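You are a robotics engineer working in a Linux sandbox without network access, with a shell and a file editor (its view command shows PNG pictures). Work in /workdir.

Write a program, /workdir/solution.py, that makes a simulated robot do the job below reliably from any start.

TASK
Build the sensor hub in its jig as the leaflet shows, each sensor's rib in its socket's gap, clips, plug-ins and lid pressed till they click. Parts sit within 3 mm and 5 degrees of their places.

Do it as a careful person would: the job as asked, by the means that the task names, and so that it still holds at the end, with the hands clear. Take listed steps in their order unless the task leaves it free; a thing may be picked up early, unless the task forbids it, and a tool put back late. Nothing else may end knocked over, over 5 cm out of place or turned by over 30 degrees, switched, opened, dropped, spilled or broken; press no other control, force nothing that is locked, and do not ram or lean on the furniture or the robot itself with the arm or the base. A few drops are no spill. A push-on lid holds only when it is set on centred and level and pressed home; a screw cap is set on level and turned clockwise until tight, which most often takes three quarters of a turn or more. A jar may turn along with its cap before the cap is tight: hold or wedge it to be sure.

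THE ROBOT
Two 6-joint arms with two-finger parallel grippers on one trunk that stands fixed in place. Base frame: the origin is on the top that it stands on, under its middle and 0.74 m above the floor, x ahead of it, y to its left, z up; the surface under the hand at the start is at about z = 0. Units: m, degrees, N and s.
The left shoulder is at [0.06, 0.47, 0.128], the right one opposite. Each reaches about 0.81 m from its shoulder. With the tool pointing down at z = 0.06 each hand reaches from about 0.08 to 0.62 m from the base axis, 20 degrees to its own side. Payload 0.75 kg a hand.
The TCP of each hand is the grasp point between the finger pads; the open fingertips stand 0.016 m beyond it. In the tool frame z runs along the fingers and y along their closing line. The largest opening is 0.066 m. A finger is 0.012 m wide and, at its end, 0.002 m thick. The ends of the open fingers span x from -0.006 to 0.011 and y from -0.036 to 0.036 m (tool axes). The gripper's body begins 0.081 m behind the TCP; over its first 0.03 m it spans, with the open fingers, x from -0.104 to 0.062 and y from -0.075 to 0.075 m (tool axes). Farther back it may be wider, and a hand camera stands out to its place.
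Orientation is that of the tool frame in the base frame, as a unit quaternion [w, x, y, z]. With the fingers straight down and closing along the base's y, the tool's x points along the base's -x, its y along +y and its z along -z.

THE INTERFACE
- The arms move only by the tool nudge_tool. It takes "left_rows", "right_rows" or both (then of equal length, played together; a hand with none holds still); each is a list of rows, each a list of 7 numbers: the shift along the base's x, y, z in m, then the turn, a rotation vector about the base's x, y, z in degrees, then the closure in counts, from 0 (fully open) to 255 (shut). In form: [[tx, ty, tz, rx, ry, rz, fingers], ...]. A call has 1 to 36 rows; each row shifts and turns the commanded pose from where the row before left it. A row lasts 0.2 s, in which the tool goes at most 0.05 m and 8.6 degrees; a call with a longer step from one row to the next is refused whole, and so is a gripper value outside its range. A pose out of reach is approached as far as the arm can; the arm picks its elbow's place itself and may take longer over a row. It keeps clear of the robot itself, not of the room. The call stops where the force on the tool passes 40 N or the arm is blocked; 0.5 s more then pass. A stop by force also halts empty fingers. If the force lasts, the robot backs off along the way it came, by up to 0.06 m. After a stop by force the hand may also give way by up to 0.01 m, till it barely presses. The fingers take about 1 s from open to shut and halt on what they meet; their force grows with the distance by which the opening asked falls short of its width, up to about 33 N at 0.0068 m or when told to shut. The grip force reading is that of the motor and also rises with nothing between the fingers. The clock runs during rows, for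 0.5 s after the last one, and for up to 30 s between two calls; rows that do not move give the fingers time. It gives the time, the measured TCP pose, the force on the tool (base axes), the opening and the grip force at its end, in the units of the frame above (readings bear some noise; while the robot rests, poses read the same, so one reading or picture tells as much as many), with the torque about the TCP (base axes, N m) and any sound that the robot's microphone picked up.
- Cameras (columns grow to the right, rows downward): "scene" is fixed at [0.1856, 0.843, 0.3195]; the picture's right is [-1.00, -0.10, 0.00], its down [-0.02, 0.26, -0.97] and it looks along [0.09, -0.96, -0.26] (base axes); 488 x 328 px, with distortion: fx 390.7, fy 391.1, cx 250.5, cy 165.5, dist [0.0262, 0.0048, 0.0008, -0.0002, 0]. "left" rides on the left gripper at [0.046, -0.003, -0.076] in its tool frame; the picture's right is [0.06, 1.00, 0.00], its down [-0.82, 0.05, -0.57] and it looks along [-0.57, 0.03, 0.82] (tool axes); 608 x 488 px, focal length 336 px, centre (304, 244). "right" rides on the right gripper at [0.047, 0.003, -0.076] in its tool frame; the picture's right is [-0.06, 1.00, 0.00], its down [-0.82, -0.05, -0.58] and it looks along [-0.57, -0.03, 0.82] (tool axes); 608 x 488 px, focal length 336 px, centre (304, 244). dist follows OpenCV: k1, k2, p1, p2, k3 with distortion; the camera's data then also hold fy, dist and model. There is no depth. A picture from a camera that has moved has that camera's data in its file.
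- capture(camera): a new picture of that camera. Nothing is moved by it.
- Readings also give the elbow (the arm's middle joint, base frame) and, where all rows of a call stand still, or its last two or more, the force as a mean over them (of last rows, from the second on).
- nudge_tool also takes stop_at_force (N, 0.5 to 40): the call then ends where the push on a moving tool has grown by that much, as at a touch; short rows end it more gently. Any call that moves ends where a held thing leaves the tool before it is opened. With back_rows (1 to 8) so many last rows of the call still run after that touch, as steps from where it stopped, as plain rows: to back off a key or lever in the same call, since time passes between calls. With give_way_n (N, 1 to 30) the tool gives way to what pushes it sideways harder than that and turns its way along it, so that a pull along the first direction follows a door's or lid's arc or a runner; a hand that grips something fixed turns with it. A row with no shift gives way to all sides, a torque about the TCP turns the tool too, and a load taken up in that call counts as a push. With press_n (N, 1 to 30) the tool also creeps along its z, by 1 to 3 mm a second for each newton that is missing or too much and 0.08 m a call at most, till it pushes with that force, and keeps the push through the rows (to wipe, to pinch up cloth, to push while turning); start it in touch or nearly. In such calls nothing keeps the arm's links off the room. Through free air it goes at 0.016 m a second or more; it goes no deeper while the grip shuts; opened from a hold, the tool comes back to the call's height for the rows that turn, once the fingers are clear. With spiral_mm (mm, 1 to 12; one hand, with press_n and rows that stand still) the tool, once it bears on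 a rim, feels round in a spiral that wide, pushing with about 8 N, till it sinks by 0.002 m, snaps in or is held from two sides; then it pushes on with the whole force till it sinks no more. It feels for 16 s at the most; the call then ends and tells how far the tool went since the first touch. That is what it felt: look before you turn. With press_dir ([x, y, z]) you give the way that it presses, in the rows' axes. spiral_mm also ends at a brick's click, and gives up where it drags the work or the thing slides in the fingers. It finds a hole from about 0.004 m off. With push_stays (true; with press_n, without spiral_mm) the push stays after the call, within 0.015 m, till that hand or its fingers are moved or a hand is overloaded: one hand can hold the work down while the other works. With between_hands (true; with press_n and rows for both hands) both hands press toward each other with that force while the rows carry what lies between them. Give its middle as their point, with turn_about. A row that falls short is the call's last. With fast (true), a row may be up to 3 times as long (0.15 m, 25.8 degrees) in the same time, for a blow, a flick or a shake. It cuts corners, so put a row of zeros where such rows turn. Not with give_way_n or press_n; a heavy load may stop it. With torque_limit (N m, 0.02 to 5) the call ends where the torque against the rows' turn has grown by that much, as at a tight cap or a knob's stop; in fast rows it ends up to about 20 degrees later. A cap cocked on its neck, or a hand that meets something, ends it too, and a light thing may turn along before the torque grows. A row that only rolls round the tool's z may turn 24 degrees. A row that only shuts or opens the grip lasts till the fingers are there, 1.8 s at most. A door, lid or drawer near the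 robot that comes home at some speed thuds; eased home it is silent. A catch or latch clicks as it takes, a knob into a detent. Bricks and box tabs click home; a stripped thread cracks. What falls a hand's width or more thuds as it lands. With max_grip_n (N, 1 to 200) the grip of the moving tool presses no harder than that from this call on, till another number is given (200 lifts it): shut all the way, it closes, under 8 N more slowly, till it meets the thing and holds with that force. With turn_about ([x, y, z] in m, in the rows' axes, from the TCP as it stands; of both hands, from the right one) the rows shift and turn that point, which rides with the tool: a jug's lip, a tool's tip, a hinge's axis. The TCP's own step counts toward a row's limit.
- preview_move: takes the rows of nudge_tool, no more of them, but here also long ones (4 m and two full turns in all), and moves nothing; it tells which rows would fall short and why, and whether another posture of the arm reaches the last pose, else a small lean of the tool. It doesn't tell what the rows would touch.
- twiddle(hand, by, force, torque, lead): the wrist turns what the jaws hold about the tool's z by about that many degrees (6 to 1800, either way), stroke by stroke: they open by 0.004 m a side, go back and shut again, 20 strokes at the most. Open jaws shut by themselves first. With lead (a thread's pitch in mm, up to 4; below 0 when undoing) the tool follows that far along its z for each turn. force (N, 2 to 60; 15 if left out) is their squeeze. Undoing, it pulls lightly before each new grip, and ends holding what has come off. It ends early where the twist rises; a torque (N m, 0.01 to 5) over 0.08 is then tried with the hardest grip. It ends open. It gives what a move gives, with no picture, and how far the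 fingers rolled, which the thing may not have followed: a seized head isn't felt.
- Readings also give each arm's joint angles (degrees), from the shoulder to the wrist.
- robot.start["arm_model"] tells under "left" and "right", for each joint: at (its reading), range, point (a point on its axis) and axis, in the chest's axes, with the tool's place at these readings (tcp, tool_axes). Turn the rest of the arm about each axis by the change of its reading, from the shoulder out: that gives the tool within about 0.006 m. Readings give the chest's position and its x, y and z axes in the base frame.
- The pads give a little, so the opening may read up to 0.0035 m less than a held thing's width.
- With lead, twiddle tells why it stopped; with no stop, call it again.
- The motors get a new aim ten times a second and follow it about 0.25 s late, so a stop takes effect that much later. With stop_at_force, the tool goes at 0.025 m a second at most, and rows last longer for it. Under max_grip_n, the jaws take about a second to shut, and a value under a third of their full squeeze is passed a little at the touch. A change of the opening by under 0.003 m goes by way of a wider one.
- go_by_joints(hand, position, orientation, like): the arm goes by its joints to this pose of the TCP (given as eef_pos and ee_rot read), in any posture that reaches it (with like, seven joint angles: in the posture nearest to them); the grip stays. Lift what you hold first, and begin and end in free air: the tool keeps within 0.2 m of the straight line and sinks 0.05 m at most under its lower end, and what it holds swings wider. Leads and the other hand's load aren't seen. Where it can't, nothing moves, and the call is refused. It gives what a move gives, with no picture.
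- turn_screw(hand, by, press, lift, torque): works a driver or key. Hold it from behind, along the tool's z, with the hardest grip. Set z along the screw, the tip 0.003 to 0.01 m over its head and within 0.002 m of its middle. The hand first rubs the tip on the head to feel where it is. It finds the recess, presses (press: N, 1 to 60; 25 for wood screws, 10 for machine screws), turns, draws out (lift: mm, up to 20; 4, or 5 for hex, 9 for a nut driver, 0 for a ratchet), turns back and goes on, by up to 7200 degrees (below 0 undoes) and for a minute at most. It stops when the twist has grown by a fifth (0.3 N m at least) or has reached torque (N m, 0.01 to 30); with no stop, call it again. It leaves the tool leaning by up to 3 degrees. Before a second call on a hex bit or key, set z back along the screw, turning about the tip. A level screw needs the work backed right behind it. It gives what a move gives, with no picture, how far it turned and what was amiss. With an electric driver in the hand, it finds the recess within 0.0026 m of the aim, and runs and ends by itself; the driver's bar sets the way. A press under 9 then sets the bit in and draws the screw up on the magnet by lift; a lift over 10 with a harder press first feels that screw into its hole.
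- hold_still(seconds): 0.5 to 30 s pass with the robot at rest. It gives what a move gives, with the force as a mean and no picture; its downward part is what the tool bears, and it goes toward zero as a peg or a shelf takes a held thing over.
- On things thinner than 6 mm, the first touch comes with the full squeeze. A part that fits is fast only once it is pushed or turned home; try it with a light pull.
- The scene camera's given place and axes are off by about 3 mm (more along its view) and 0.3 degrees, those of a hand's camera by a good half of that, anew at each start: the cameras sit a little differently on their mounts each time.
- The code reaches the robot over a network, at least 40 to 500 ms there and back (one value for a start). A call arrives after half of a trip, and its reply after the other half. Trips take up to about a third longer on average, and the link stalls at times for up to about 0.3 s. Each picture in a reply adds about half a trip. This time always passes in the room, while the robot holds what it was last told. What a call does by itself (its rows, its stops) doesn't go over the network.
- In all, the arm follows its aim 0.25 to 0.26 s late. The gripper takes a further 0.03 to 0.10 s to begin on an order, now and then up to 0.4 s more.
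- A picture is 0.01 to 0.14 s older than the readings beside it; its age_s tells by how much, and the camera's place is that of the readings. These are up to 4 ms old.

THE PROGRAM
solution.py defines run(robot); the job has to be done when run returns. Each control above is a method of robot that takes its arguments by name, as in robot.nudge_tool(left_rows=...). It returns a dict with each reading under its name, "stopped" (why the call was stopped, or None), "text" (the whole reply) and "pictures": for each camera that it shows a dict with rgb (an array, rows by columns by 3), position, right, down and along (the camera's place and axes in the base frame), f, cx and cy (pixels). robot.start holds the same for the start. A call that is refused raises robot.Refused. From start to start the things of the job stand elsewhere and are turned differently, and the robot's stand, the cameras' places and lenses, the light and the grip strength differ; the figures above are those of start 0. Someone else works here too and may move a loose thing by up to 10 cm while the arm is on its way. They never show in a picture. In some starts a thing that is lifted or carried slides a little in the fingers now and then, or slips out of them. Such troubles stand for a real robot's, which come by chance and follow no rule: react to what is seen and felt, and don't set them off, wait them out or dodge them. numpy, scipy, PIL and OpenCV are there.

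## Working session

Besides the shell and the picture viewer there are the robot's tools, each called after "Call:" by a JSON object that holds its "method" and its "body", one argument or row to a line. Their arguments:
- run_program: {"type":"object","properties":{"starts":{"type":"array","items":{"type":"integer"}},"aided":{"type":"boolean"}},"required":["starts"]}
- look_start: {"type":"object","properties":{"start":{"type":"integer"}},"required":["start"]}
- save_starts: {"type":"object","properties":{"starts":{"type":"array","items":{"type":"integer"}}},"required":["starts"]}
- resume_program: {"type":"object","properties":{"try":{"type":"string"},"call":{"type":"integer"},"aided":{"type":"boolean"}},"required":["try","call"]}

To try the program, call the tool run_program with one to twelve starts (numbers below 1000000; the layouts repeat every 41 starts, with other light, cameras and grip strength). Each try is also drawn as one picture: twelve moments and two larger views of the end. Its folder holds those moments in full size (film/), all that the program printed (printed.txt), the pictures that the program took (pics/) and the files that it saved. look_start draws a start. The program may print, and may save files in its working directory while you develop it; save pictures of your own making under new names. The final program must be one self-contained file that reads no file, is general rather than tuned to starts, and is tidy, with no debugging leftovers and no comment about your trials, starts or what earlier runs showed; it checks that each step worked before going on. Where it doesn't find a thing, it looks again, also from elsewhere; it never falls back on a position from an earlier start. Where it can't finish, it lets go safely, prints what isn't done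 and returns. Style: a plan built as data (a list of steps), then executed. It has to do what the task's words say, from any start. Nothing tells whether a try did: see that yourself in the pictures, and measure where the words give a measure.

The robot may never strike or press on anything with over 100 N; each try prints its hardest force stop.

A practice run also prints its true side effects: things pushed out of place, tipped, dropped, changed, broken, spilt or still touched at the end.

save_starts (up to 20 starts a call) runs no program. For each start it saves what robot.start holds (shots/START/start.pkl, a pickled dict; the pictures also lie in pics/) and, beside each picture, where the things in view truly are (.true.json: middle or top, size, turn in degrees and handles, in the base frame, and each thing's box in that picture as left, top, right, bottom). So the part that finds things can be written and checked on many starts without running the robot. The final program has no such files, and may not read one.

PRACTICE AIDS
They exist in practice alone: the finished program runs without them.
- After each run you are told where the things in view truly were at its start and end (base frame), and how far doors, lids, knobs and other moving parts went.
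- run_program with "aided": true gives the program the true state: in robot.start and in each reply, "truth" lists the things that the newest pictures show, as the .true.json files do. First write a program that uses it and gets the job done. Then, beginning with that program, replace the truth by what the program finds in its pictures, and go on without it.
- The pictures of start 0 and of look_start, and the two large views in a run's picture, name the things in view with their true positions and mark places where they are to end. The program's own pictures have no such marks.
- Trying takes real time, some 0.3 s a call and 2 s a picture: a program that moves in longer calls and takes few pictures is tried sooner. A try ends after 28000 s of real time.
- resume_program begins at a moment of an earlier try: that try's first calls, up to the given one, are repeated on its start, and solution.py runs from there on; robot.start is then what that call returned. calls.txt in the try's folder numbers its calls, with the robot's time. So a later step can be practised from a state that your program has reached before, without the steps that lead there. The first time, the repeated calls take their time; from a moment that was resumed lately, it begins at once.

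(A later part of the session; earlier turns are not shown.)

```bash
cd /workdir && cat src/50_bench.py src/55_calibrate.py src/60_find.py
```

```text
# ---------------------------------------------------------------------------- the bench

class Thing:
    """Something on the bench, in a hand or in the hub."""

    def __init__(self, name, pose):
        self.name, self.shape, self.pose = name, SHAPES[name], pose

    @property
    def middle(self):
        return carry(self.pose, self.shape.middle)

    def distance(self, points, room=0.0, limit=0.05):
        """The least distance, up to the limit, to any of these points with that much room round each."""
        local = carry(inverse(self.pose), np.atleast_2d(points))
        room = np.broadcast_to(room, len(local))
        near = np.maximum(local - self.shape.high, self.shape.low - local).max(1) - room < limit
        return min(limit, (self.shape.distance(local[near]) - room[near]).min()) if near.any() else limit


def clearance(things, points, needs, limit):
    """How far, up to the limit, these points keep from the bench and the things, beyond what each needs."""
    gaps = (cdist([thing.middle for thing in things], points) - needs).min(1)
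    near = [thing for thing, gap in zip(things, gaps) if gap < thing.shape.radius + limit]
    return min([(points[:, 2] - needs).min(), limit] + [thing.distance(points, needs, limit) for thing in near])


def outlook(arm, bearing, radius, height, spin, lean):
    """A tool pose by its bearing from the shoulder, the camera's turn from there, and the lean that way."""
    bearing, spin = arm.inward * bearing * DEG, arm.inward * spin * DEG
    place = np.r_[arm.shoulder[:2], height] + radius * rot_z(bearing)[:, 0]
    return frame(place, rot_z(bearing + spin) @ rot_y(-lean * DEG) @ DOWNWARD)


WORK_MIDDLE = (0.25, 0, 0)
LANDMARKS = ('jig', 'board', 'lid', 'tray')
BENCH_X, BENCH_Y = (-0.24, 0.78), (-0.59, 0.59)
# ---------------------------------------------------------------------------- calibration

Sighting = namedtuple('Sighting', 'view thing in_tool whiten')


def sighting(view, thing, found):
    """What a fit in one view says of a thing's pose in the tool's frame, and how firmly."""
    arm_doubt = lever(found.pose[:3, 3] - view.tool[:3, 3]) * spread(0.3, 0.3, 0.07, 0.07)
    doubt = np.linalg.inv(found.information / 4 + np.diag(spread(50, 50, 20, 20) ** -2)) + arm_doubt @ arm_doubt.T
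    return Sighting(view, thing, inverse(view.tool) @ found.pose, np.linalg.inv(np.linalg.cholesky(doubt)))


def adjust(arms, sightings, rounds=4):
    """Finds the arms' errors, and the poses of the things lying flat on the bench, that agree with the sightings."""
    things = list(dict.fromkeys(s.thing for s in sightings))
    sizes = [len(ERROR_SPREAD)] * len(arms) + [6] * len(things)
    columns = {key: slice(end - size, end) for key, size, end in zip(arms + things, sizes, np.cumsum(sizes))}
    stiffness = np.concatenate([ERROR_SPREAD] * len(arms) + [spread(300, 0.2, 0.05, 90)] * len(things)) ** -2
    for _ in range(rounds):
        level = [twist_between(t.pose, frame(t.pose[:3, 3] * (1, 1, 0), rot_z(heading(t.pose[:, 0])))) for t in things]
        normal, pull = np.diag(stiffness), stiffness * np.concatenate([-arm.error for arm in arms] + level)
        for s in sightings:
            arm = s.view.arm
            tool = arm.pose_at(s.view.q)
            slopes = np.zeros((6, len(pull)))
            slopes[:, columns[arm]] = s.whiten @ lever(s.thing.pose[:3, 3] - tool[:3, 3]) @ arm.error_slopes(s.view.q)
            slopes[:, columns[s.thing]] = -s.whiten
            miss = s.whiten @ twist_between(tool @ s.in_tool, s.thing.pose)
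            weight = 1 / np.sqrt(1 + miss @ miss / 10)
            normal += weight * slopes.T @ slopes
            pull += weight * slopes.T @ miss
        step = np.linalg.solve(normal, pull)
        for arm in arms:
            arm.set_error(arm.error + step[columns[arm]])
        for thing in things:
            thing.pose = nudged(thing.pose, step[columns[thing]])


def spot(view, shape, T, radius, turns):
    """The best fit of a large shape in one view whose pose is only roughly known."""
    starts = search([view], shape, [turned(T, turn * DEG) for turn in turns], radius, 5 * MM)[:2]
    fits = [fit([view], shape, start, spread(20, 15, 5, 5), (12, 8, 5, 3, 2), 5) for _, start in starts]
    return max(fits, key=lambda found: found.score)


def find_jig(arms, views):
    """The jig and its sightings, by which the arms are calibrated as they come in."""
    jig = Thing('jig', frame(WORK_MIDDLE))
    share = lambda view: view.share(jig.shape, jig.pose)
    fits = [spot(view, jig.shape, jig.pose, 0.13, range(0, 180, 6)) for view in sorted(views, key=share)[-4:]]
    best = max(fits, key=lambda found: found.score)
    trace('jig first', [round(f.score, 2) for f in fits])  #dev
    if best.score < 0.4:
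        return None, []
    jig.pose, sightings = best.pose, []
    for view in sorted(views, key=share, reverse=True):
        view.refresh()
        if share(view) > 0.3:
            found = spot(view, jig.shape, jig.pose, 0.06, (-8, -4, 0, 4, 8))
            trace('jig', view.id, share(view), found.score, twist_between(jig.pose, found.pose) / spread(1, 1, 1, 1))  #dev
            if found.score > 0.42:
                sightings.append(sighting(view, jig, found))
                adjust(arms, sightings)
    for view in views:
        view.refresh()
    studs = Shape([solid for solid in jig.shape.solids if solid.paint == 'brass'])
    jig.pose = max((jig.pose, turned(jig.pose, np.pi)),
                   key=lambda T: search([s.view for s in sightings], studs, [T], MM, MM)[0][0])
    return jig, sightings


def recalibrate(arms, views, things, reaches):
    """Fits the large things in each view by itself, and adjusts the arms to all those sightings."""
    sightings = []
    for view, thing in itertools.product(views, things):
        if thing.name in LANDMARKS and view.share(thing.shape, thing.pose) > 0.25 and norm(thing.middle - view.eye) < 0.55:
            found = fit([view], thing.shape, thing.pose, spread(10, 10, 3, 3), reaches,
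                        scene=[other for other in things if other is not thing])
            if found.score > 0.45:
                sightings.append(sighting(view, thing, found))
    adjust(arms, sightings, 6)
    for view in views:
        view.refresh()
    return sightings
# ---------------------------------------------------------------------------- finding things

def grid(pitch, z, xs=BENCH_X, ys=BENCH_Y):
    return np.stack(np.meshgrid(np.arange(*xs, pitch), np.arange(*ys, pitch), z, indexing='ij'), -1)[:, :, 0]


def heights(things, points):
    """The height of the topmost surface at each point of the bench."""
    eye = np.add(WORK_MIDDLE, 100 * UP)
    rays = unit(np.reshape(points, (-1, 3)) - eye)
    return np.maximum(eye[2] + rays[:, 2] * cast_rays(things, eye, rays)[0], 0).reshape(np.shape(points)[:-1])


def middling(layers, weights):
    """The weighted median of a stack of layers."""
    rows = []
    for values, shares in zip(layers.swapaxes(0, 1), np.broadcast_to(weights, layers.shape).swapaxes(0, 1)):
        order = values.argsort(0)
        total = np.take_along_axis(shares, order, 0).cumsum(0)
        middle = np.take_along_axis(order, (total >= total[-1] / 2).argmax(0)[None], 0)
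        rows.append(np.take_along_axis(values, middle, 0)[0])
    return np.array(rows)


def colour_cast(views):
    """How the tones in one camera's views differ from those of the paints, judged by the bare bench."""
    points = grid(0.01, 0, (0.05, 0.5), (-0.45, 0.45)).reshape(1, -1, 3)
    tones = np.concatenate([sample(v.tones(2), v.project(points))[v.shows(v.project(points))] for v in views])
    return np.median(tones[tones[:, 1] < np.median(tones[:, 1])], 0) - BENCH_TONE


def from_above(views, points):
    """The tones that the views agree on at a level grid of points."""
    layers, weights = [np.broadcast_to(BENCH_TONE, points.shape)], [np.full(points.shape[:2], 0.01)]
    for view in views:
        pixels = view.project(points)
        layers.append(sample(view.tones(1.5), pixels) - np.float32(view.arm.cast))
        weights.append(view.shows(pixels) / norm(points - view.eye) ** 2)
    return middling(np.array(layers, np.float32), np.array(weights, np.float32)[..., None])


def find_large(views, name, level, count=1, scene=(), where=lambda points: True, pitch=4 * MM):
    """Finds things by matching their look from above, at the height of level, and then fitting their edges."""
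    shape = SHAPES[name]
    reach = pitch * round(shape.radius / pitch + 3)
    points = grid(pitch, level)
    bench = from_above(views, points)
    bench[cv2.dilate(heights(scene, points), np.ones((3, 3))) > 0] = BENCH_TONE
    bench = cv2.copyMakeBorder(bench, *[round(reach / pitch)] * 4, cv2.BORDER_CONSTANT, value=BENCH_TONE.tolist())
    patch = grid(pitch, level, *[(-reach, reach + pitch / 2)] * 2)
    yaws = np.arange(0, 360 / KINDS[name].turns, 6) * DEG
    likeness = []
    for yaw in yaws:
        look = cast_rays([Thing(name, frame(R=rot_z(yaw)))], 10 * UP, unit(patch.reshape(-1, 3) - 10 * UP))[1]
        look = cv2.GaussianBlur(look.reshape(patch.shape).astype(np.float32), (0, 0), 0.7)
        likeness.append(cv2.matchTemplate(bench, look, cv2.TM_CCOEFF_NORMED))
    best, fits = np.max(likeness, 0) * where(points), []
    for _ in range(count + 2):
        cell = np.unravel_index(best.argmax(), best.shape)
        best[norm(points - points[cell]) < 0.6 * shape.radius] = -1
        T = frame(points[cell] * (1, 1, 0), rot_z(yaws[np.argmax([layer[cell] for layer in likeness])]))
        chosen = best_views(views, shape, T, 8)
        flips = range(0, 360, 180 * KINDS[name].turns)
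        guesses = [turned(T, (turn + flip) * DEG) for turn in range(-12, 13, 4) for flip in flips]
        T = search(chosen, shape, guesses, shape.radius / 3, shape.radius / 24)[0][1]
        T = search(chosen, shape, [turned(T, turn * DEG) for turn in range(-3, 4)], shape.radius / 10, 3 * MM)[0][1]
        fits.append(fit(chosen, shape, T, spread(15, 0.5, 0.1, 5), (8, 5, 3, 2), 6, scene=scene))
    fits.sort(key=lambda found: -found.score)
    trace(name, [round(float(f.score), 2) for f in fits])  #dev
    return [Thing(name, found.pose) for found in fits[:count] if found.score > 0.43]


def best_views(views, shape, T, count):
    worth = [view.share(shape, T) / norm(carry(T, shape.middle) - view.eye) for view in views]
    return [views[k] for k in np.argsort(worth)[::-1][:count] if worth[k] > 0]


def oddness(view, things):
    """At half size: how much each pixel differs from the level surface that it should show, and where that can be told."""
    tones = view.tones(1.0)[::2, ::2]
    size = tones.shape[:2]
    rays = view.rays(np.stack(np.meshgrid(*(2 * np.arange(n) for n in size[::-1])), -1))
    usable = (view.clear[::2, ::2] > 0) & (rays[..., 2] < -0.5)
    _, tone, rise = cast_rays(things, view.eye, rays[usable])
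    surface = np.zeros(size, np.float32)
    surface[usable] = np.where(rise > 0.95, np.round(tone[:, 0], 2), 0)
    odd, valid = np.zeros((*size, 3), np.float32), np.zeros(size, np.float32)
    scale = view.f / 2 / view.eye[2]
    window = (2 * int(0.012 * scale) + 1,) * 2
    mean = lambda image: cv2.blur(cv2.blur(image, window), window)
    for value, count in zip(*np.unique(surface[surface != 0], return_counts=True)):
        if count > (0.03 * scale) ** 2:
            weight = inside = cv2.erode((surface == value).astype(np.float32), np.ones((3, 3)))
            for _ in range(3):
                off = tones - mean(tones * weight[..., None]) / (mean(weight) + 1e-6)[..., None]
                weight = inside / (1 + (off * off).sum(2) / 0.01)
            odd += off * inside[..., None]
            valid += inside
    strength = np.minimum(norm(odd * np.float32([0.6, 1, 1])), 0.6)
    blur = lambda image: cv2.GaussianBlur(image, (0, 0), 0.003 * scale)
    return blur(strength) / np.maximum(blur(valid), 0.6), blur(valid)


def odd_spots(views, things, least, pitch=3 * MM):
    """Places, oddest first, where the views agree that there is something besides the known things."""
    points = grid(pitch, 0)
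    points[..., 2] = heights(things, points) + 6 * MM
    layers, weights = [np.zeros(points.shape[:2])], [np.full(points.shape[:2], 1.0)]
    for view in views:
        odd, valid = sample(np.dstack(oddness(view, things)), view.project(points) / 2).transpose(2, 0, 1)
        layers.append(odd)
        weights.append((valid > 0.45) / norm(points - view.eye) ** 3)
    odd = cv2.GaussianBlur(middling(np.array(layers, np.float32), np.array(weights, np.float32)), (0, 0), 1.2)
    xx, yy, xy = (cv2.Sobel(odd, -1, *order) for order in ((2, 0), (0, 2), (1, 1)))
    roundness = -(xx + yy) / 2 - np.hypot((xx - yy) / 2, xy)
    peaks = (roundness >= cv2.dilate(roundness, np.ones((7, 7)))) & (roundness > least) & (odd > 0.04)
    return points[peaks][np.argsort(-roundness[peaks])] - 6 * MM * UP


def resting(shape, R, place):
    """The pose of a shape that is turned by R and lies on the point place."""
    corners = shape.corners @ R.T
    middle = (corners.min(0) + corners.max(0)) / 2
    return frame(place - np.r_[middle[:2], corners[:, 2].min()], R)


def rest_poses(name, place, rest, step=15):
    """The poses of a part that lies in one way at a place, however it is turned."""
    R = rot_y(rest[1] * DEG) @ rot_x(rest[0] * DEG)
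    yaws = np.arange(0, 360 / (KINDS[name].turns if abs(R[2, 2]) > 0.99 else 1), step) * DEG
    return [resting(SHAPES[name], rot_z(yaw) @ R, place) for yaw in yaws]


def painted(views, place, name):
    """The area near a place that has the main colour of that kind of part, in the view that shows most."""
    paint = (TONES @ SHAPES[name].colours[0])[1:]
    points = grid(MM, 8 * MM, *[(-0.012, 0.0125)] * 2) + place
    areas = [0]
    for view in views:
        pixels = view.project(points)
        tones = np.log(sample(view.smooth, pixels)) @ TONES.T - view.arm.cast
        hue = tones[..., 1:]
        if norm(paint) > 0.2:
            like = (unit(hue) @ unit(paint) > 0.92) & (norm(hue) > 0.3 + max(0, BENCH_TONE[1:] @ unit(paint)))
        else:
            like = (norm(hue) < 0.17) & (tones[..., 0] > BENCH_TONE[0] - 0.6)
        areas.append((like & view.shows(pixels)).sum())
    return max(areas) * MM ** 2


def identify(views, name, place, scene, radius=12 * MM, enough=0.8):
    """The best fit of one kind of part lying somehow near a place; a score of enough ends the search."""
    shape, fits = SHAPES[name], []
    scene = [thing for thing in scene if thing.distance(place) < 0.04]
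    ground = [thing for thing in scene if thing.name == 'tray']
    for rest in KINDS[name].rests:
        starts = []
        for _, T in search(views, shape, rest_poses(name, place, rest), radius, 1.5 * MM, 50, ground):
            if len(starts) < 4 and all(angle_between(T, other) > 55 * DEG for other in starts):
                starts.append(T)
        doubt = spread(4, 1, 1 if abs(starts[0][2, 2]) > 0.99 else 6, 10)
        fits += [fit(views, shape, T, doubt, (5, 3, 2), 2.5, scene=scene) for T in starts]
        best = max(fits, key=lambda found: found.merit)
        if best.score > enough:
            break
    return best


def views_of(views, place, things, count):
    """The nearest views that have a clear sight of a place."""
    probes = place + np.array([(0, 0, 12), (9, 0, 6), (-9, 0, 6), (0, 9, 6), (0, -9, 6)]) * MM
    worth = []
    for view in views:
        shown = view.shows(view.project(probes))
        if shown.any():
            shown &= cast_rays(things, view.eye, unit(probes - view.eye))[0] > norm(probes - view.eye) - 15 * MM
        worth.append(shown.mean() ** 3 / norm(place - view.eye))
    return [views[k] for k in np.argsort(worth)[::-1][:count] if worth[k] > 0.2]


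def find_small(views, things, wanted, where, good, least=0.015, most=45):
    """As many small parts of each kind as are wanted, at most, besides the known things and at places that pass where."""
    finds = []
    for place in list(filter(where, odd_spots(views, things, least)))[:most]:
        scene = things + [thing for thing, _ in finds]
        if any(thing.distance(place + 4 * MM * UP) < 4 * MM for thing in scene if thing.name in SMALL):
            continue
        chosen = views_of(views, place, scene, 7)
        names = [name for name in SMALL if sum(t.name == name and score > 0.75 for t, score in finds) < wanted[name]]
        fits = {name: identify(chosen[:4], name, place, scene) for name in names if painted(chosen, place, name) > 25 * MM ** 2}
        if 'clip' in fits and 'spacer' in fits and norm(fits['clip'].pose[:2, 3] - fits['spacer'].pose[:2, 3]) < 8 * MM:
            del fits['spacer']
        name = max(fits, key=lambda n: fits[n].merit, default=None)
        trace('  spot', (place / MM).round(), len(chosen), {n: round(float(f.score), 2) for n, f in fits.items()})  #dev
        if name and fits[name].score > good + 0.15 * (len(chosen) < 2) and fits[name].count > 15:
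            thing = Thing(name, fits[name].pose)
            inside = carry(thing.pose, 0.7 * thing.shape.probes + 0.3 * thing.shape.middle)
            if all(other.distance(inside) > -1 * MM for other in scene):
                finds.append((thing, fits[name].score))
                trace_fit(chosen[:1], name, thing.pose, fits[name].score, 'found')  #dev
    finds.sort(key=lambda entry: -entry[1])
    return [thing for name in SMALL for thing in [t for t, _ in finds if t.name == name][:wanted[name]]]


def settled(name, T, things):
    """The pose T made exact where the part plainly lies flat on the bench or a tray; a round part has its x level."""
    shape, R = SHAPES[name], T[:3, :3]
    middle = carry(T, shape.middle)
    if KINDS[name].turns > 2 and abs(R[2, 2]) < 0.99:
        R = R @ rot_z(heading(R[2]) - np.pi / 2)
    ups = [(rot_y(b * DEG) @ rot_x(a * DEG) @ P[:3, :3])[2] for a, b in KINDS[name].rests or [(0, 0)] for P in alike(name, np.eye(4))]
    up = R @ max(ups, key=lambda v: v @ R[2])
    if up[2] > np.cos(5 * DEG):
        R = from_rotvec(np.cross(up, UP)) @ R
    T = frame(middle - R @ shape.middle, R)
    above = carry(T, shape.corners)[:, 2].min() - heights([thing for thing in things if thing.name == 'tray'], middle)
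    return raised(T, -above) if abs(above) < 2 * MM else T
```

```bash
cd /workdir && cat src/65_grasps.py src/70_cell.py
```

```text
# ---------------------------------------------------------------------------- choosing grasps

# The part's axis along which the fingers close, its width there, and the middle and half size of the face for the pads.
Grip = namedtuple('Grip', 'axis width middle half')
GRIPS = {
    'spacer': [Grip(0, 12.7, (0, 0, 8), (3, 4.8))],
    'clip': [Grip(0, 13, (0, 0, 8), (3, 5))],
    'relay': [Grip(1, 15, (0, 0, 15), (10, 9)), Grip(0, 20, (0, 0, 15), (7.5, 9))],
    'fuse': [Grip(1, 4.8, (0, 0, 14), (9, 5)), Grip(0, 19, (0, 0, 14.5), (2, 4.5))],
    'block': [Grip(1, 14.1, (0, 0, 12.5), (12, 5.5)), Grip(0, 25, (0, 0, 12.5), (7, 5.5))],
    'sensor': [Grip(1, 10, (-5, 0, 8.5), (5, 4)), Grip(0, 20, (0, 0, 8.5), (5, 4))],
    'board': [Grip(1, 16, (*HEATSINK, 12), (11, 9)), Grip(0, 22, (*HEATSINK, 13), (8, 9))],
    'lid': [Grip(1, 34.3, (0, 0, 53.5), (12, 7.5))],
}
RIMS = {'relay': 5.9, 'fuse': 6.5, 'block': 5.9, 'sensor': 3.6}     # how deep a part sits in its socket
PAD = np.array([3.1, 0, 12]) * MM
FINGER_END = np.array([(x, 0, FINGER[1, 0]) for x in FINGER[1, 1:3]]) * MM

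Stance = namedtuple('Stance', 'cost tool gap')
Move = namedtuple('Move', 'cost arm hold width start end')


def alike(name, T):
    """All the poses in which a part looks as at T."""
    turns = KINDS[name].turns
    return [T @ frame(R=rot_z(2 * np.pi * k / turns)) for k in range(turns)]


def families(name, T):
    """Those poses, grouped by which way is up in the part."""
    return [alike(name, T)] if abs(T[2, 2]) > 0.99 else [[P] for P in alike(name, T)]


def holds(name, start, end, rim, skew):
    """Ways to hold a part with the fingers above the ground at both poses: cost, its pose in the tool, its width.

    With a skew the fingers come at that angle to the part's faces, and turn it as they shut.
    """
    ups = start[2, :3], end[2, :3]
    for grip, side, angle in itertools.product(GRIPS[name], (-1, 1), np.arange(0, 360, 10) * DEG):
        y, across = side * np.eye(3)[grip.axis], np.eye(3)[1 - grip.axis]
        z = np.sin(angle) * across - np.cos(angle) * UP
        askew = max(abs(y @ up) for up in ups)
        if askew > 0.45 or max(z @ up for up in ups) > -np.cos(58 * DEG):
            continue
        R, middle = np.c_[np.cross(y, z), y, z], np.array(grip.middle) * MM
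        tool = frame(middle - R @ PAD, R)
        for up, above in zip(ups, (0.3 * MM, (rim + 1) * MM if rim else 0.3 * MM)):
            short = (SHAPES[name].corners @ up).min() + above - (carry(tool, FINGER_END) @ up).min()
            tool = shifted(tool, max(short, 0) * (up - (up @ y) * y))
        face = [middle + (a * grip.half[0] * across + b * grip.half[1] * UP) * MM
                for a, b in itertools.product(np.linspace(-0.9, 0.9, 10), repeat=2)]
        x, _, depth = carry(inverse(tool), face).T / MM
        covered = (depth < FINGER[1, 0]) & (x > np.interp(depth, *FINGER.T[:2])) & (x < np.interp(depth, *FINGER.T[:3:2]))
        area = 4 * np.prod(grip.half) * covered.mean()
        if area > 10:
            hold = inverse(frame(middle, from_rotvec(skew * ups[0])) @ frame(-middle) @ tool)
            width = 2 * np.abs(carry(hold, SHAPES[name].corners)[:, 1]).max() if skew else grip.width * MM
            yield 40 / area + (askew / 0.2) ** 2, hold, width


def postures(arm, tools):
    """Those of the tool poses that the arm reaches, easiest first: cost, pose, joint angles."""
    found = []
    for T in tools:
        q, reached = arm.joints_for(T)
        if reached and arm.joints_for(raised(T, 0.025))[1]:
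            strain = np.r_[JOINT_RANGE[0] - q, q - JOINT_RANGE[1], (20 * DEG - q[2]) * 0.6] / (15 * DEG) + 1
            strain = np.maximum(strain, 0)
            found.append((((np.pi - tilt_of(T)) / (30 * DEG)) ** 2 + 2 * strain @ strain + 0.05 * abs(q[5]), T, q))
    return sorted(found, key=lambda entry: entry[0])


def best_stance(arm, name, choices, hold, width, things):
    """Of the postures, the one that is easiest and leaves most room, with the gap to keep on each side of the part."""
    best = Stance(np.inf, None, 0)
    lifts = np.outer((2.5 * MM, 9 * MM, 20 * MM), UP)[:, None]
    for cost, T, q in choices:
        for gap in np.array([5.5, 3.5, 2]) * MM:
            if cost + crampedness(gap) >= best.cost - 0.05:
                break
            points, needs = arm.body(q, width + 2 * gap)
            room = clearance(things + [Thing(name, T @ hold)], np.concatenate(points + lifts), np.tile(needs, 3), 4 * MM)
            if cost + crampedness(room) < best.cost - 0.05 and arm.allows(T, width + 2 * gap):
                best = Stance(cost + crampedness(room), T, gap)
    return best


def crampedness(room):
    return max(4 * MM / room - 1, 0) if room > 0.3 * MM else np.inf


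def plan_move(arms, name, start, end, things, rim=0, skew=0):
    """The best way to carry a part from one pose to another in one grasp, or None."""
    options, best = [], None
    near = [arm for arm in arms if max(norm(T[:3, 3] - arm.shoulder) for T in (start, end)) < 0.83]
    for starts, ends in itertools.product(families(name, start), families(name, end)):
        for (cost, hold, width), arm in itertools.product(holds(name, starts[0], ends[0], rim, skew), near):
            first = postures(arm, [T @ inverse(hold) for T in starts])
            last = first and postures(arm, [T @ inverse(hold) for T in ends])
            if last:
                options.append((cost + first[0][0] + last[0][0], Move(cost, arm, hold, width, first, last)))
    for least, move in sorted(options, key=lambda entry: entry[0]):
        if best and least > best.cost - 0.3:
            break
        first = best_stance(move.arm, name, move.start, move.hold, move.width, things)
        if first.cost < np.inf:
            last = best_stance(move.arm, name, move.end, move.hold, move.width, things)
            cost = move.cost + first.cost + last.cost
            if cost < (best.cost if best else np.inf):
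                best = move._replace(cost=cost, start=first, end=last)
    return best


def free_spot(arm, near, things, size=0):
    """A spot on the bare bench with room round it, in easy reach and not far from a place."""
    spots = [outlook(arm, bearing, radius, 0, 0, 0)[:3, 3]
             for bearing in range(-4, 90, 3) for radius in np.arange(0.32, 0.53, 0.025)]
    posts = np.outer((0.003, 0.08), UP)
    room = lambda spot: min(thing.distance(spot + posts, (0, 0.07), 0.07 + size) for thing in things)
    return max(spots, key=lambda spot: room(spot) - 0.05 * norm(spot - near))


def plan_detour(arms, name, start, end, things, rim):
    """The first move of a way by a free spot, where the part is set down and grasped anew, or None.

    Its cost is that of the whole way.  Where two moves won't do, it is one that turns the part over.
    """
    spots = [free_spot(arm, start[:3, 3], things) for arm in arms if norm(start[:3, 3] - arm.shoulder) < 0.75]
    for rest in KINDS[name].rests[:1 if name == 'fuse' else 3]:
        stops = [T for spot in spots for T in rest_poses(name, spot, rest, 45)]
        onward = [cost_of(plan_move(arms, name, T, end, things, rim), 30) for T in stops]
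        best = None
        for k in np.argsort(onward):
            if onward[k] + 3 < cost_of(best):
                move = plan_move(arms, name, start, stops[k], things)
                if cost_of(move) + onward[k] + 2 < cost_of(best):
                    best = move._replace(cost=move.cost + onward[k] + 2)
        if best:
            return best
    return None


def plan_shift(arms, part, things):
    """A move that takes a part, as it lies, out of a cramped place to a free spot, or None."""
    arm = min(arms, key=lambda arm: norm(arm.shoulder - part.middle))
    spot = free_spot(arm, part.middle, things + [part], part.shape.radius)
    R = rot_z(heading(spot - arm.shoulder) - heading(part.middle - arm.shoulder)) @ part.pose[:3, :3]
    skews = (0, 12, -12, 24, -24, 36, -36, 48, -48) if part.name in SMALL else (0,)
    moves = (plan_move(arms, part.name, part.pose, resting(part.shape, R, spot), things, skew=skew * DEG) for skew in skews)
    return next(filter(None, moves), None)


def cost_of(move, otherwise=np.inf):
    return move.cost if move else otherwise
# ---------------------------------------------------------------------------- moving about and looking round

# Outlooks: bearing from the shoulder, radius, height, turn of the camera and lean.
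PARK = (0, 0.25, 0.22, 0, -10)
SURVEY = [PARK, (5, 0.40, 0.22, 0, -10), (15, 0.40, 0.22, 90, -5), (32, 0.44, 0.22, 0, -5), (35, 0.46, 0.22, 120, 0),
          (52, 0.47, 0.21, 0, 0), (72, 0.46, 0.21, 0, -5), (66, 0.46, 0.11, 0, 10), (62, 0.50, 0.11, 100, 0),
          (72, 0.50, 0.11, -100, 0), (72, 0.44, 0.21, -80, -5), (75, 0.38, 0.21, 60, -10), (60, 0.30, 0.22, 0, -15),
          (45, 0.30, 0.22, -100, -10), (55, 0.24, 0.22, 110, -10), (100, 0.20, 0.22, 0, -10), (50, 0.17, 0.22, 0, -10)]
CRUISE_HEIGHTS = (0.078, 0.1, 0.13, 0.17, 0.23)
CRUISE_ROOM = 0.02


class Cell:
    """The two arms and all that is known to be on the bench."""

    def __init__(self, robot):
        self.sounds = []
        self.arms = [Arm(robot, side, self.sounds) for side in ('left', 'right')]
        self.things = [Thing('mast', np.eye(4))] + [Thing('foot', frame(arm.shoulder * (1, 1, 0))) for arm in self.arms]
        self.fixed = list(self.things)

    def named(self, *names):
        return [thing for thing in self.things if thing.name in names]

    def besides(self, *things):
        return [thing for thing in self.things if thing not in things]

    def other(self, arm):
        return self.arms[1 - self.arms.index(arm)]

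    def route(self, arm, T):
        """Joint angles along the lowest way to the pose T that is clear of the things and of the other arm."""
        def room(q):
            points, needs = arm.body(q, arm.opening)
            between = (cdist(points, others) - needs[:, None] - others_need).min()
            return min(clearance(self.things, points, needs, 0.03), between - 0.02)

        def lowest(q):
            points, needs = arm.body(q, arm.opening)
            return (points[:, 2] - needs).min()

        others, others_need = self.other(arm).body(self.other(arm).q, self.other(arm).opening)
        A, end, ways = arm.pose, arm.joints_for(T)[0], []
        B, enough = arm.pose_at(end), min(CRUISE_ROOM, room(arm.q) - MM, room(end) - MM)
        for drawn_in, height in itertools.product((0, 0.08, 0.16), CRUISE_HEIGHTS):
            up = arm.line(A, raised(A, max(0, height - lowest(arm.q))), 0.02)
            down = arm.line(B, raised(B, max(0, height - lowest(end))), 0.012)[::-1] + [end]
            stops = [up[-1], down[0]]
            if drawn_in:
                poses = map(arm.pose_at, stops)
                stops[1:1] = [arm.joints_for(shifted(P, drawn_in * unit((arm.shoulder - P[:3, 3]) * (1, 1, 0))))[0]
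                              for P in poses]
            across = [q for a, b in zip(stops, stops[1:]) for q in arm.swing(a, b)]
            aloft = min(room(q) for a, b in zip(up[-1:] + across, across) for q in (b, (a + b) / 2))
            ways.append((min(aloft, *map(room, up + down)), up + up[-1:] + across + across[-1:] + down))
            if ways[-1][0] >= enough and aloft >= CRUISE_ROOM:
                return ways[-1][1]
        least, way = max(ways, key=lambda entry: entry[0])
        trace('tight route', least / MM, enough / MM)  #dev
        if least < min(enough, 0):
            raise Setback('there is no clear way for the arm')
        return way

    def travel(self, arm, T):
        for _ in range(2):
            way = self.route(arm, T)
            arm.glide(way, rest=2)
            trace('  arrived', -arm.miss(arm.pose_at(way[-1])) / MM)  #dev
            if norm(arm.miss(arm.pose_at(way[-1]))) < 0.02:
                return True
        return False

    def can_look_from(self, arm, T):
        q, reached = arm.joints_for(T)
        return reached and clearance(self.things, *arm.body(q, WIDEST), 0.02) > 0.014

    def park(self, arm):
        if norm(arm.miss(outlook(arm, *PARK))) > 0.03:
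            self.travel(arm, outlook(arm, *PARK))

    def tour(self, stops):
        """Pictures by the open hands from those of these arms' poses that there is a way to."""
        views = []
        for arm, T in stops:
            self.park(self.other(arm))
            if arm.closure:
                arm.open_to(WIDEST)
            if self.can_look_from(arm, T):
                self.travel(arm, T)
                views.append(arm.look())
        return views

    def grand_tour(self, turn=0):
        return self.tour((arm, outlook(arm, *np.add(stop, (0, 0, 0, turn, 0)))) for arm in self.arms for stop in SURVEY)

    def look_round(self, place, distance=0.15):
        """Pictures of a place from three sides."""
        arm = min(self.arms, key=lambda arm: norm(arm.shoulder - place))
        stops = []
        for spin in (-110, 0, 110):
            for lean, further in itertools.product((0, -15, 15, 30, 45), (0, 0.05)):
                R = rot_z(heading(place - arm.shoulder)) @ rot_y(-lean * DEG) @ rot_z(spin * DEG) @ DOWNWARD
                T = frame(place - R @ (-0.02, 0, distance + further), R)
                if self.can_look_from(arm, T):
                    stops.append((arm, T))
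                    break
        return self.tour(stops)

    def survey(self):
        """Calibrates the arms on what they see, and finds everything."""
        for arm in self.arms:
            self.park(arm)
        views = self.grand_tour()
        for arm in self.arms:
            arm.find_fingers([view for view in views if view.arm is arm])
        for view in views:
            view.refresh()
        jig = find_jig(self.arms, views)[0]
        if not jig:
            raise Setback('the jig is not to be seen')
        recalibrate(self.arms, views, [jig], (8, 4, 2, 2))
        for arm in self.arms:
            arm.cast = colour_cast([view for view in views if view.arm is arm])
        self.things.append(jig)
        self.fixed.append(jig)
        self.seek_large(views)
        recalibrate(self.arms, views, self.things, (4, 2, 2))
        self.seek_small(views)

    def missing(self, name):
        return KINDS[name].count - len(self.named(name))

    def seek_large(self, views):
        behind = lambda points: carry(inverse(self.named('jig')[0].pose), points)[..., 1] > 0
        for name, level in (('lid', 0.05), ('board', 0.003), ('tray', 0.007)):
            if self.missing(name):
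                self.things += find_large(views, name, level, self.missing(name), self.things)
        if self.missing('leaflet'):
            self.things += find_large(views, 'leaflet', 0, 1, self.things, behind)

    def seek_small(self, views):
        """Looks for the missing small parts on the bench and the trays, and then on top of the other things."""
        def beside(place, *names):
            return all(thing.distance(place) > 4 * MM for thing in self.named(*names))

        def in_reach(place):
            return -0.07 < place[0] < 0.74 and abs(place[1]) < 0.56 and place[2] < 0.07 and beside(place, 'mast', 'leaflet')

        def low(place):
            return place[2] < 6 * MM and beside(place, 'jig', 'board', 'lid', 'foot')

        for where, good in ((low, 0.55), (lambda place: not low(place), 0.65)):
            wanted = {name: self.missing(name) for name in SMALL}
            if any(wanted.values()):
                for part in find_small(views, self.things, wanted, lambda place: in_reach(place) and where(place), good):
                    self.things.append(Thing(part.name, settled(part.name, part.pose, self.things)))

    def refit(self, views, thing, T):
        """The fit of a thing that lies about at the pose T.  One view alone tells little of its height and tilt."""
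        scene = self.besides(thing)
        guesses = [turned(T, turn * DEG, carry(T, thing.shape.middle)) for turn in (0, -6, 6)]
        T = search(views, thing.shape, guesses[:1 if KINDS[thing.name].turns > 2 else 3], 5 * MM, MM, scene=scene)[0][1]
        doubt = spread(3, 2, 3, 5) if len(views) > 1 else spread(3, 0.4, 0.5 if T[2, 2] > 0.999 else 2, 5)
        found = fit(views, thing.shape, T, doubt, (6, 3, 2), 3, scene=scene)
        trace_fit(views[:1], thing.name, found.pose, found.score, 'refit')  #dev
        trace('  refit', thing.name, len(views), found.score, twist_between(T, found.pose) / spread(1, 1, 1, 1))  #dev
        return found

    def take_stock(self, views):
        """Brings the loose things up to date on what these views show."""
        for thing in self.besides(*self.fixed, *self.named('leaflet')):
            near = [view for view in views if norm(view.eye - thing.middle) < 0.35]
            if thing.name in SMALL:
                near = views_of(near, thing.middle - 6 * MM * UP, self.besides(thing), 3)
            near = [view for view in near if view.share(thing.shape, thing.pose) > 0.6][:4]
            if len(near) > 1:
                found = self.refit(near, thing, thing.pose)
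                if found.score < (0.55 if thing.name in SMALL else 0.3):
                    self.things.remove(thing)
                else:
                    thing.pose = settled(thing.name, found.pose, self.besides(thing))
        self.seek_large(views)
        self.seek_small(views)
```

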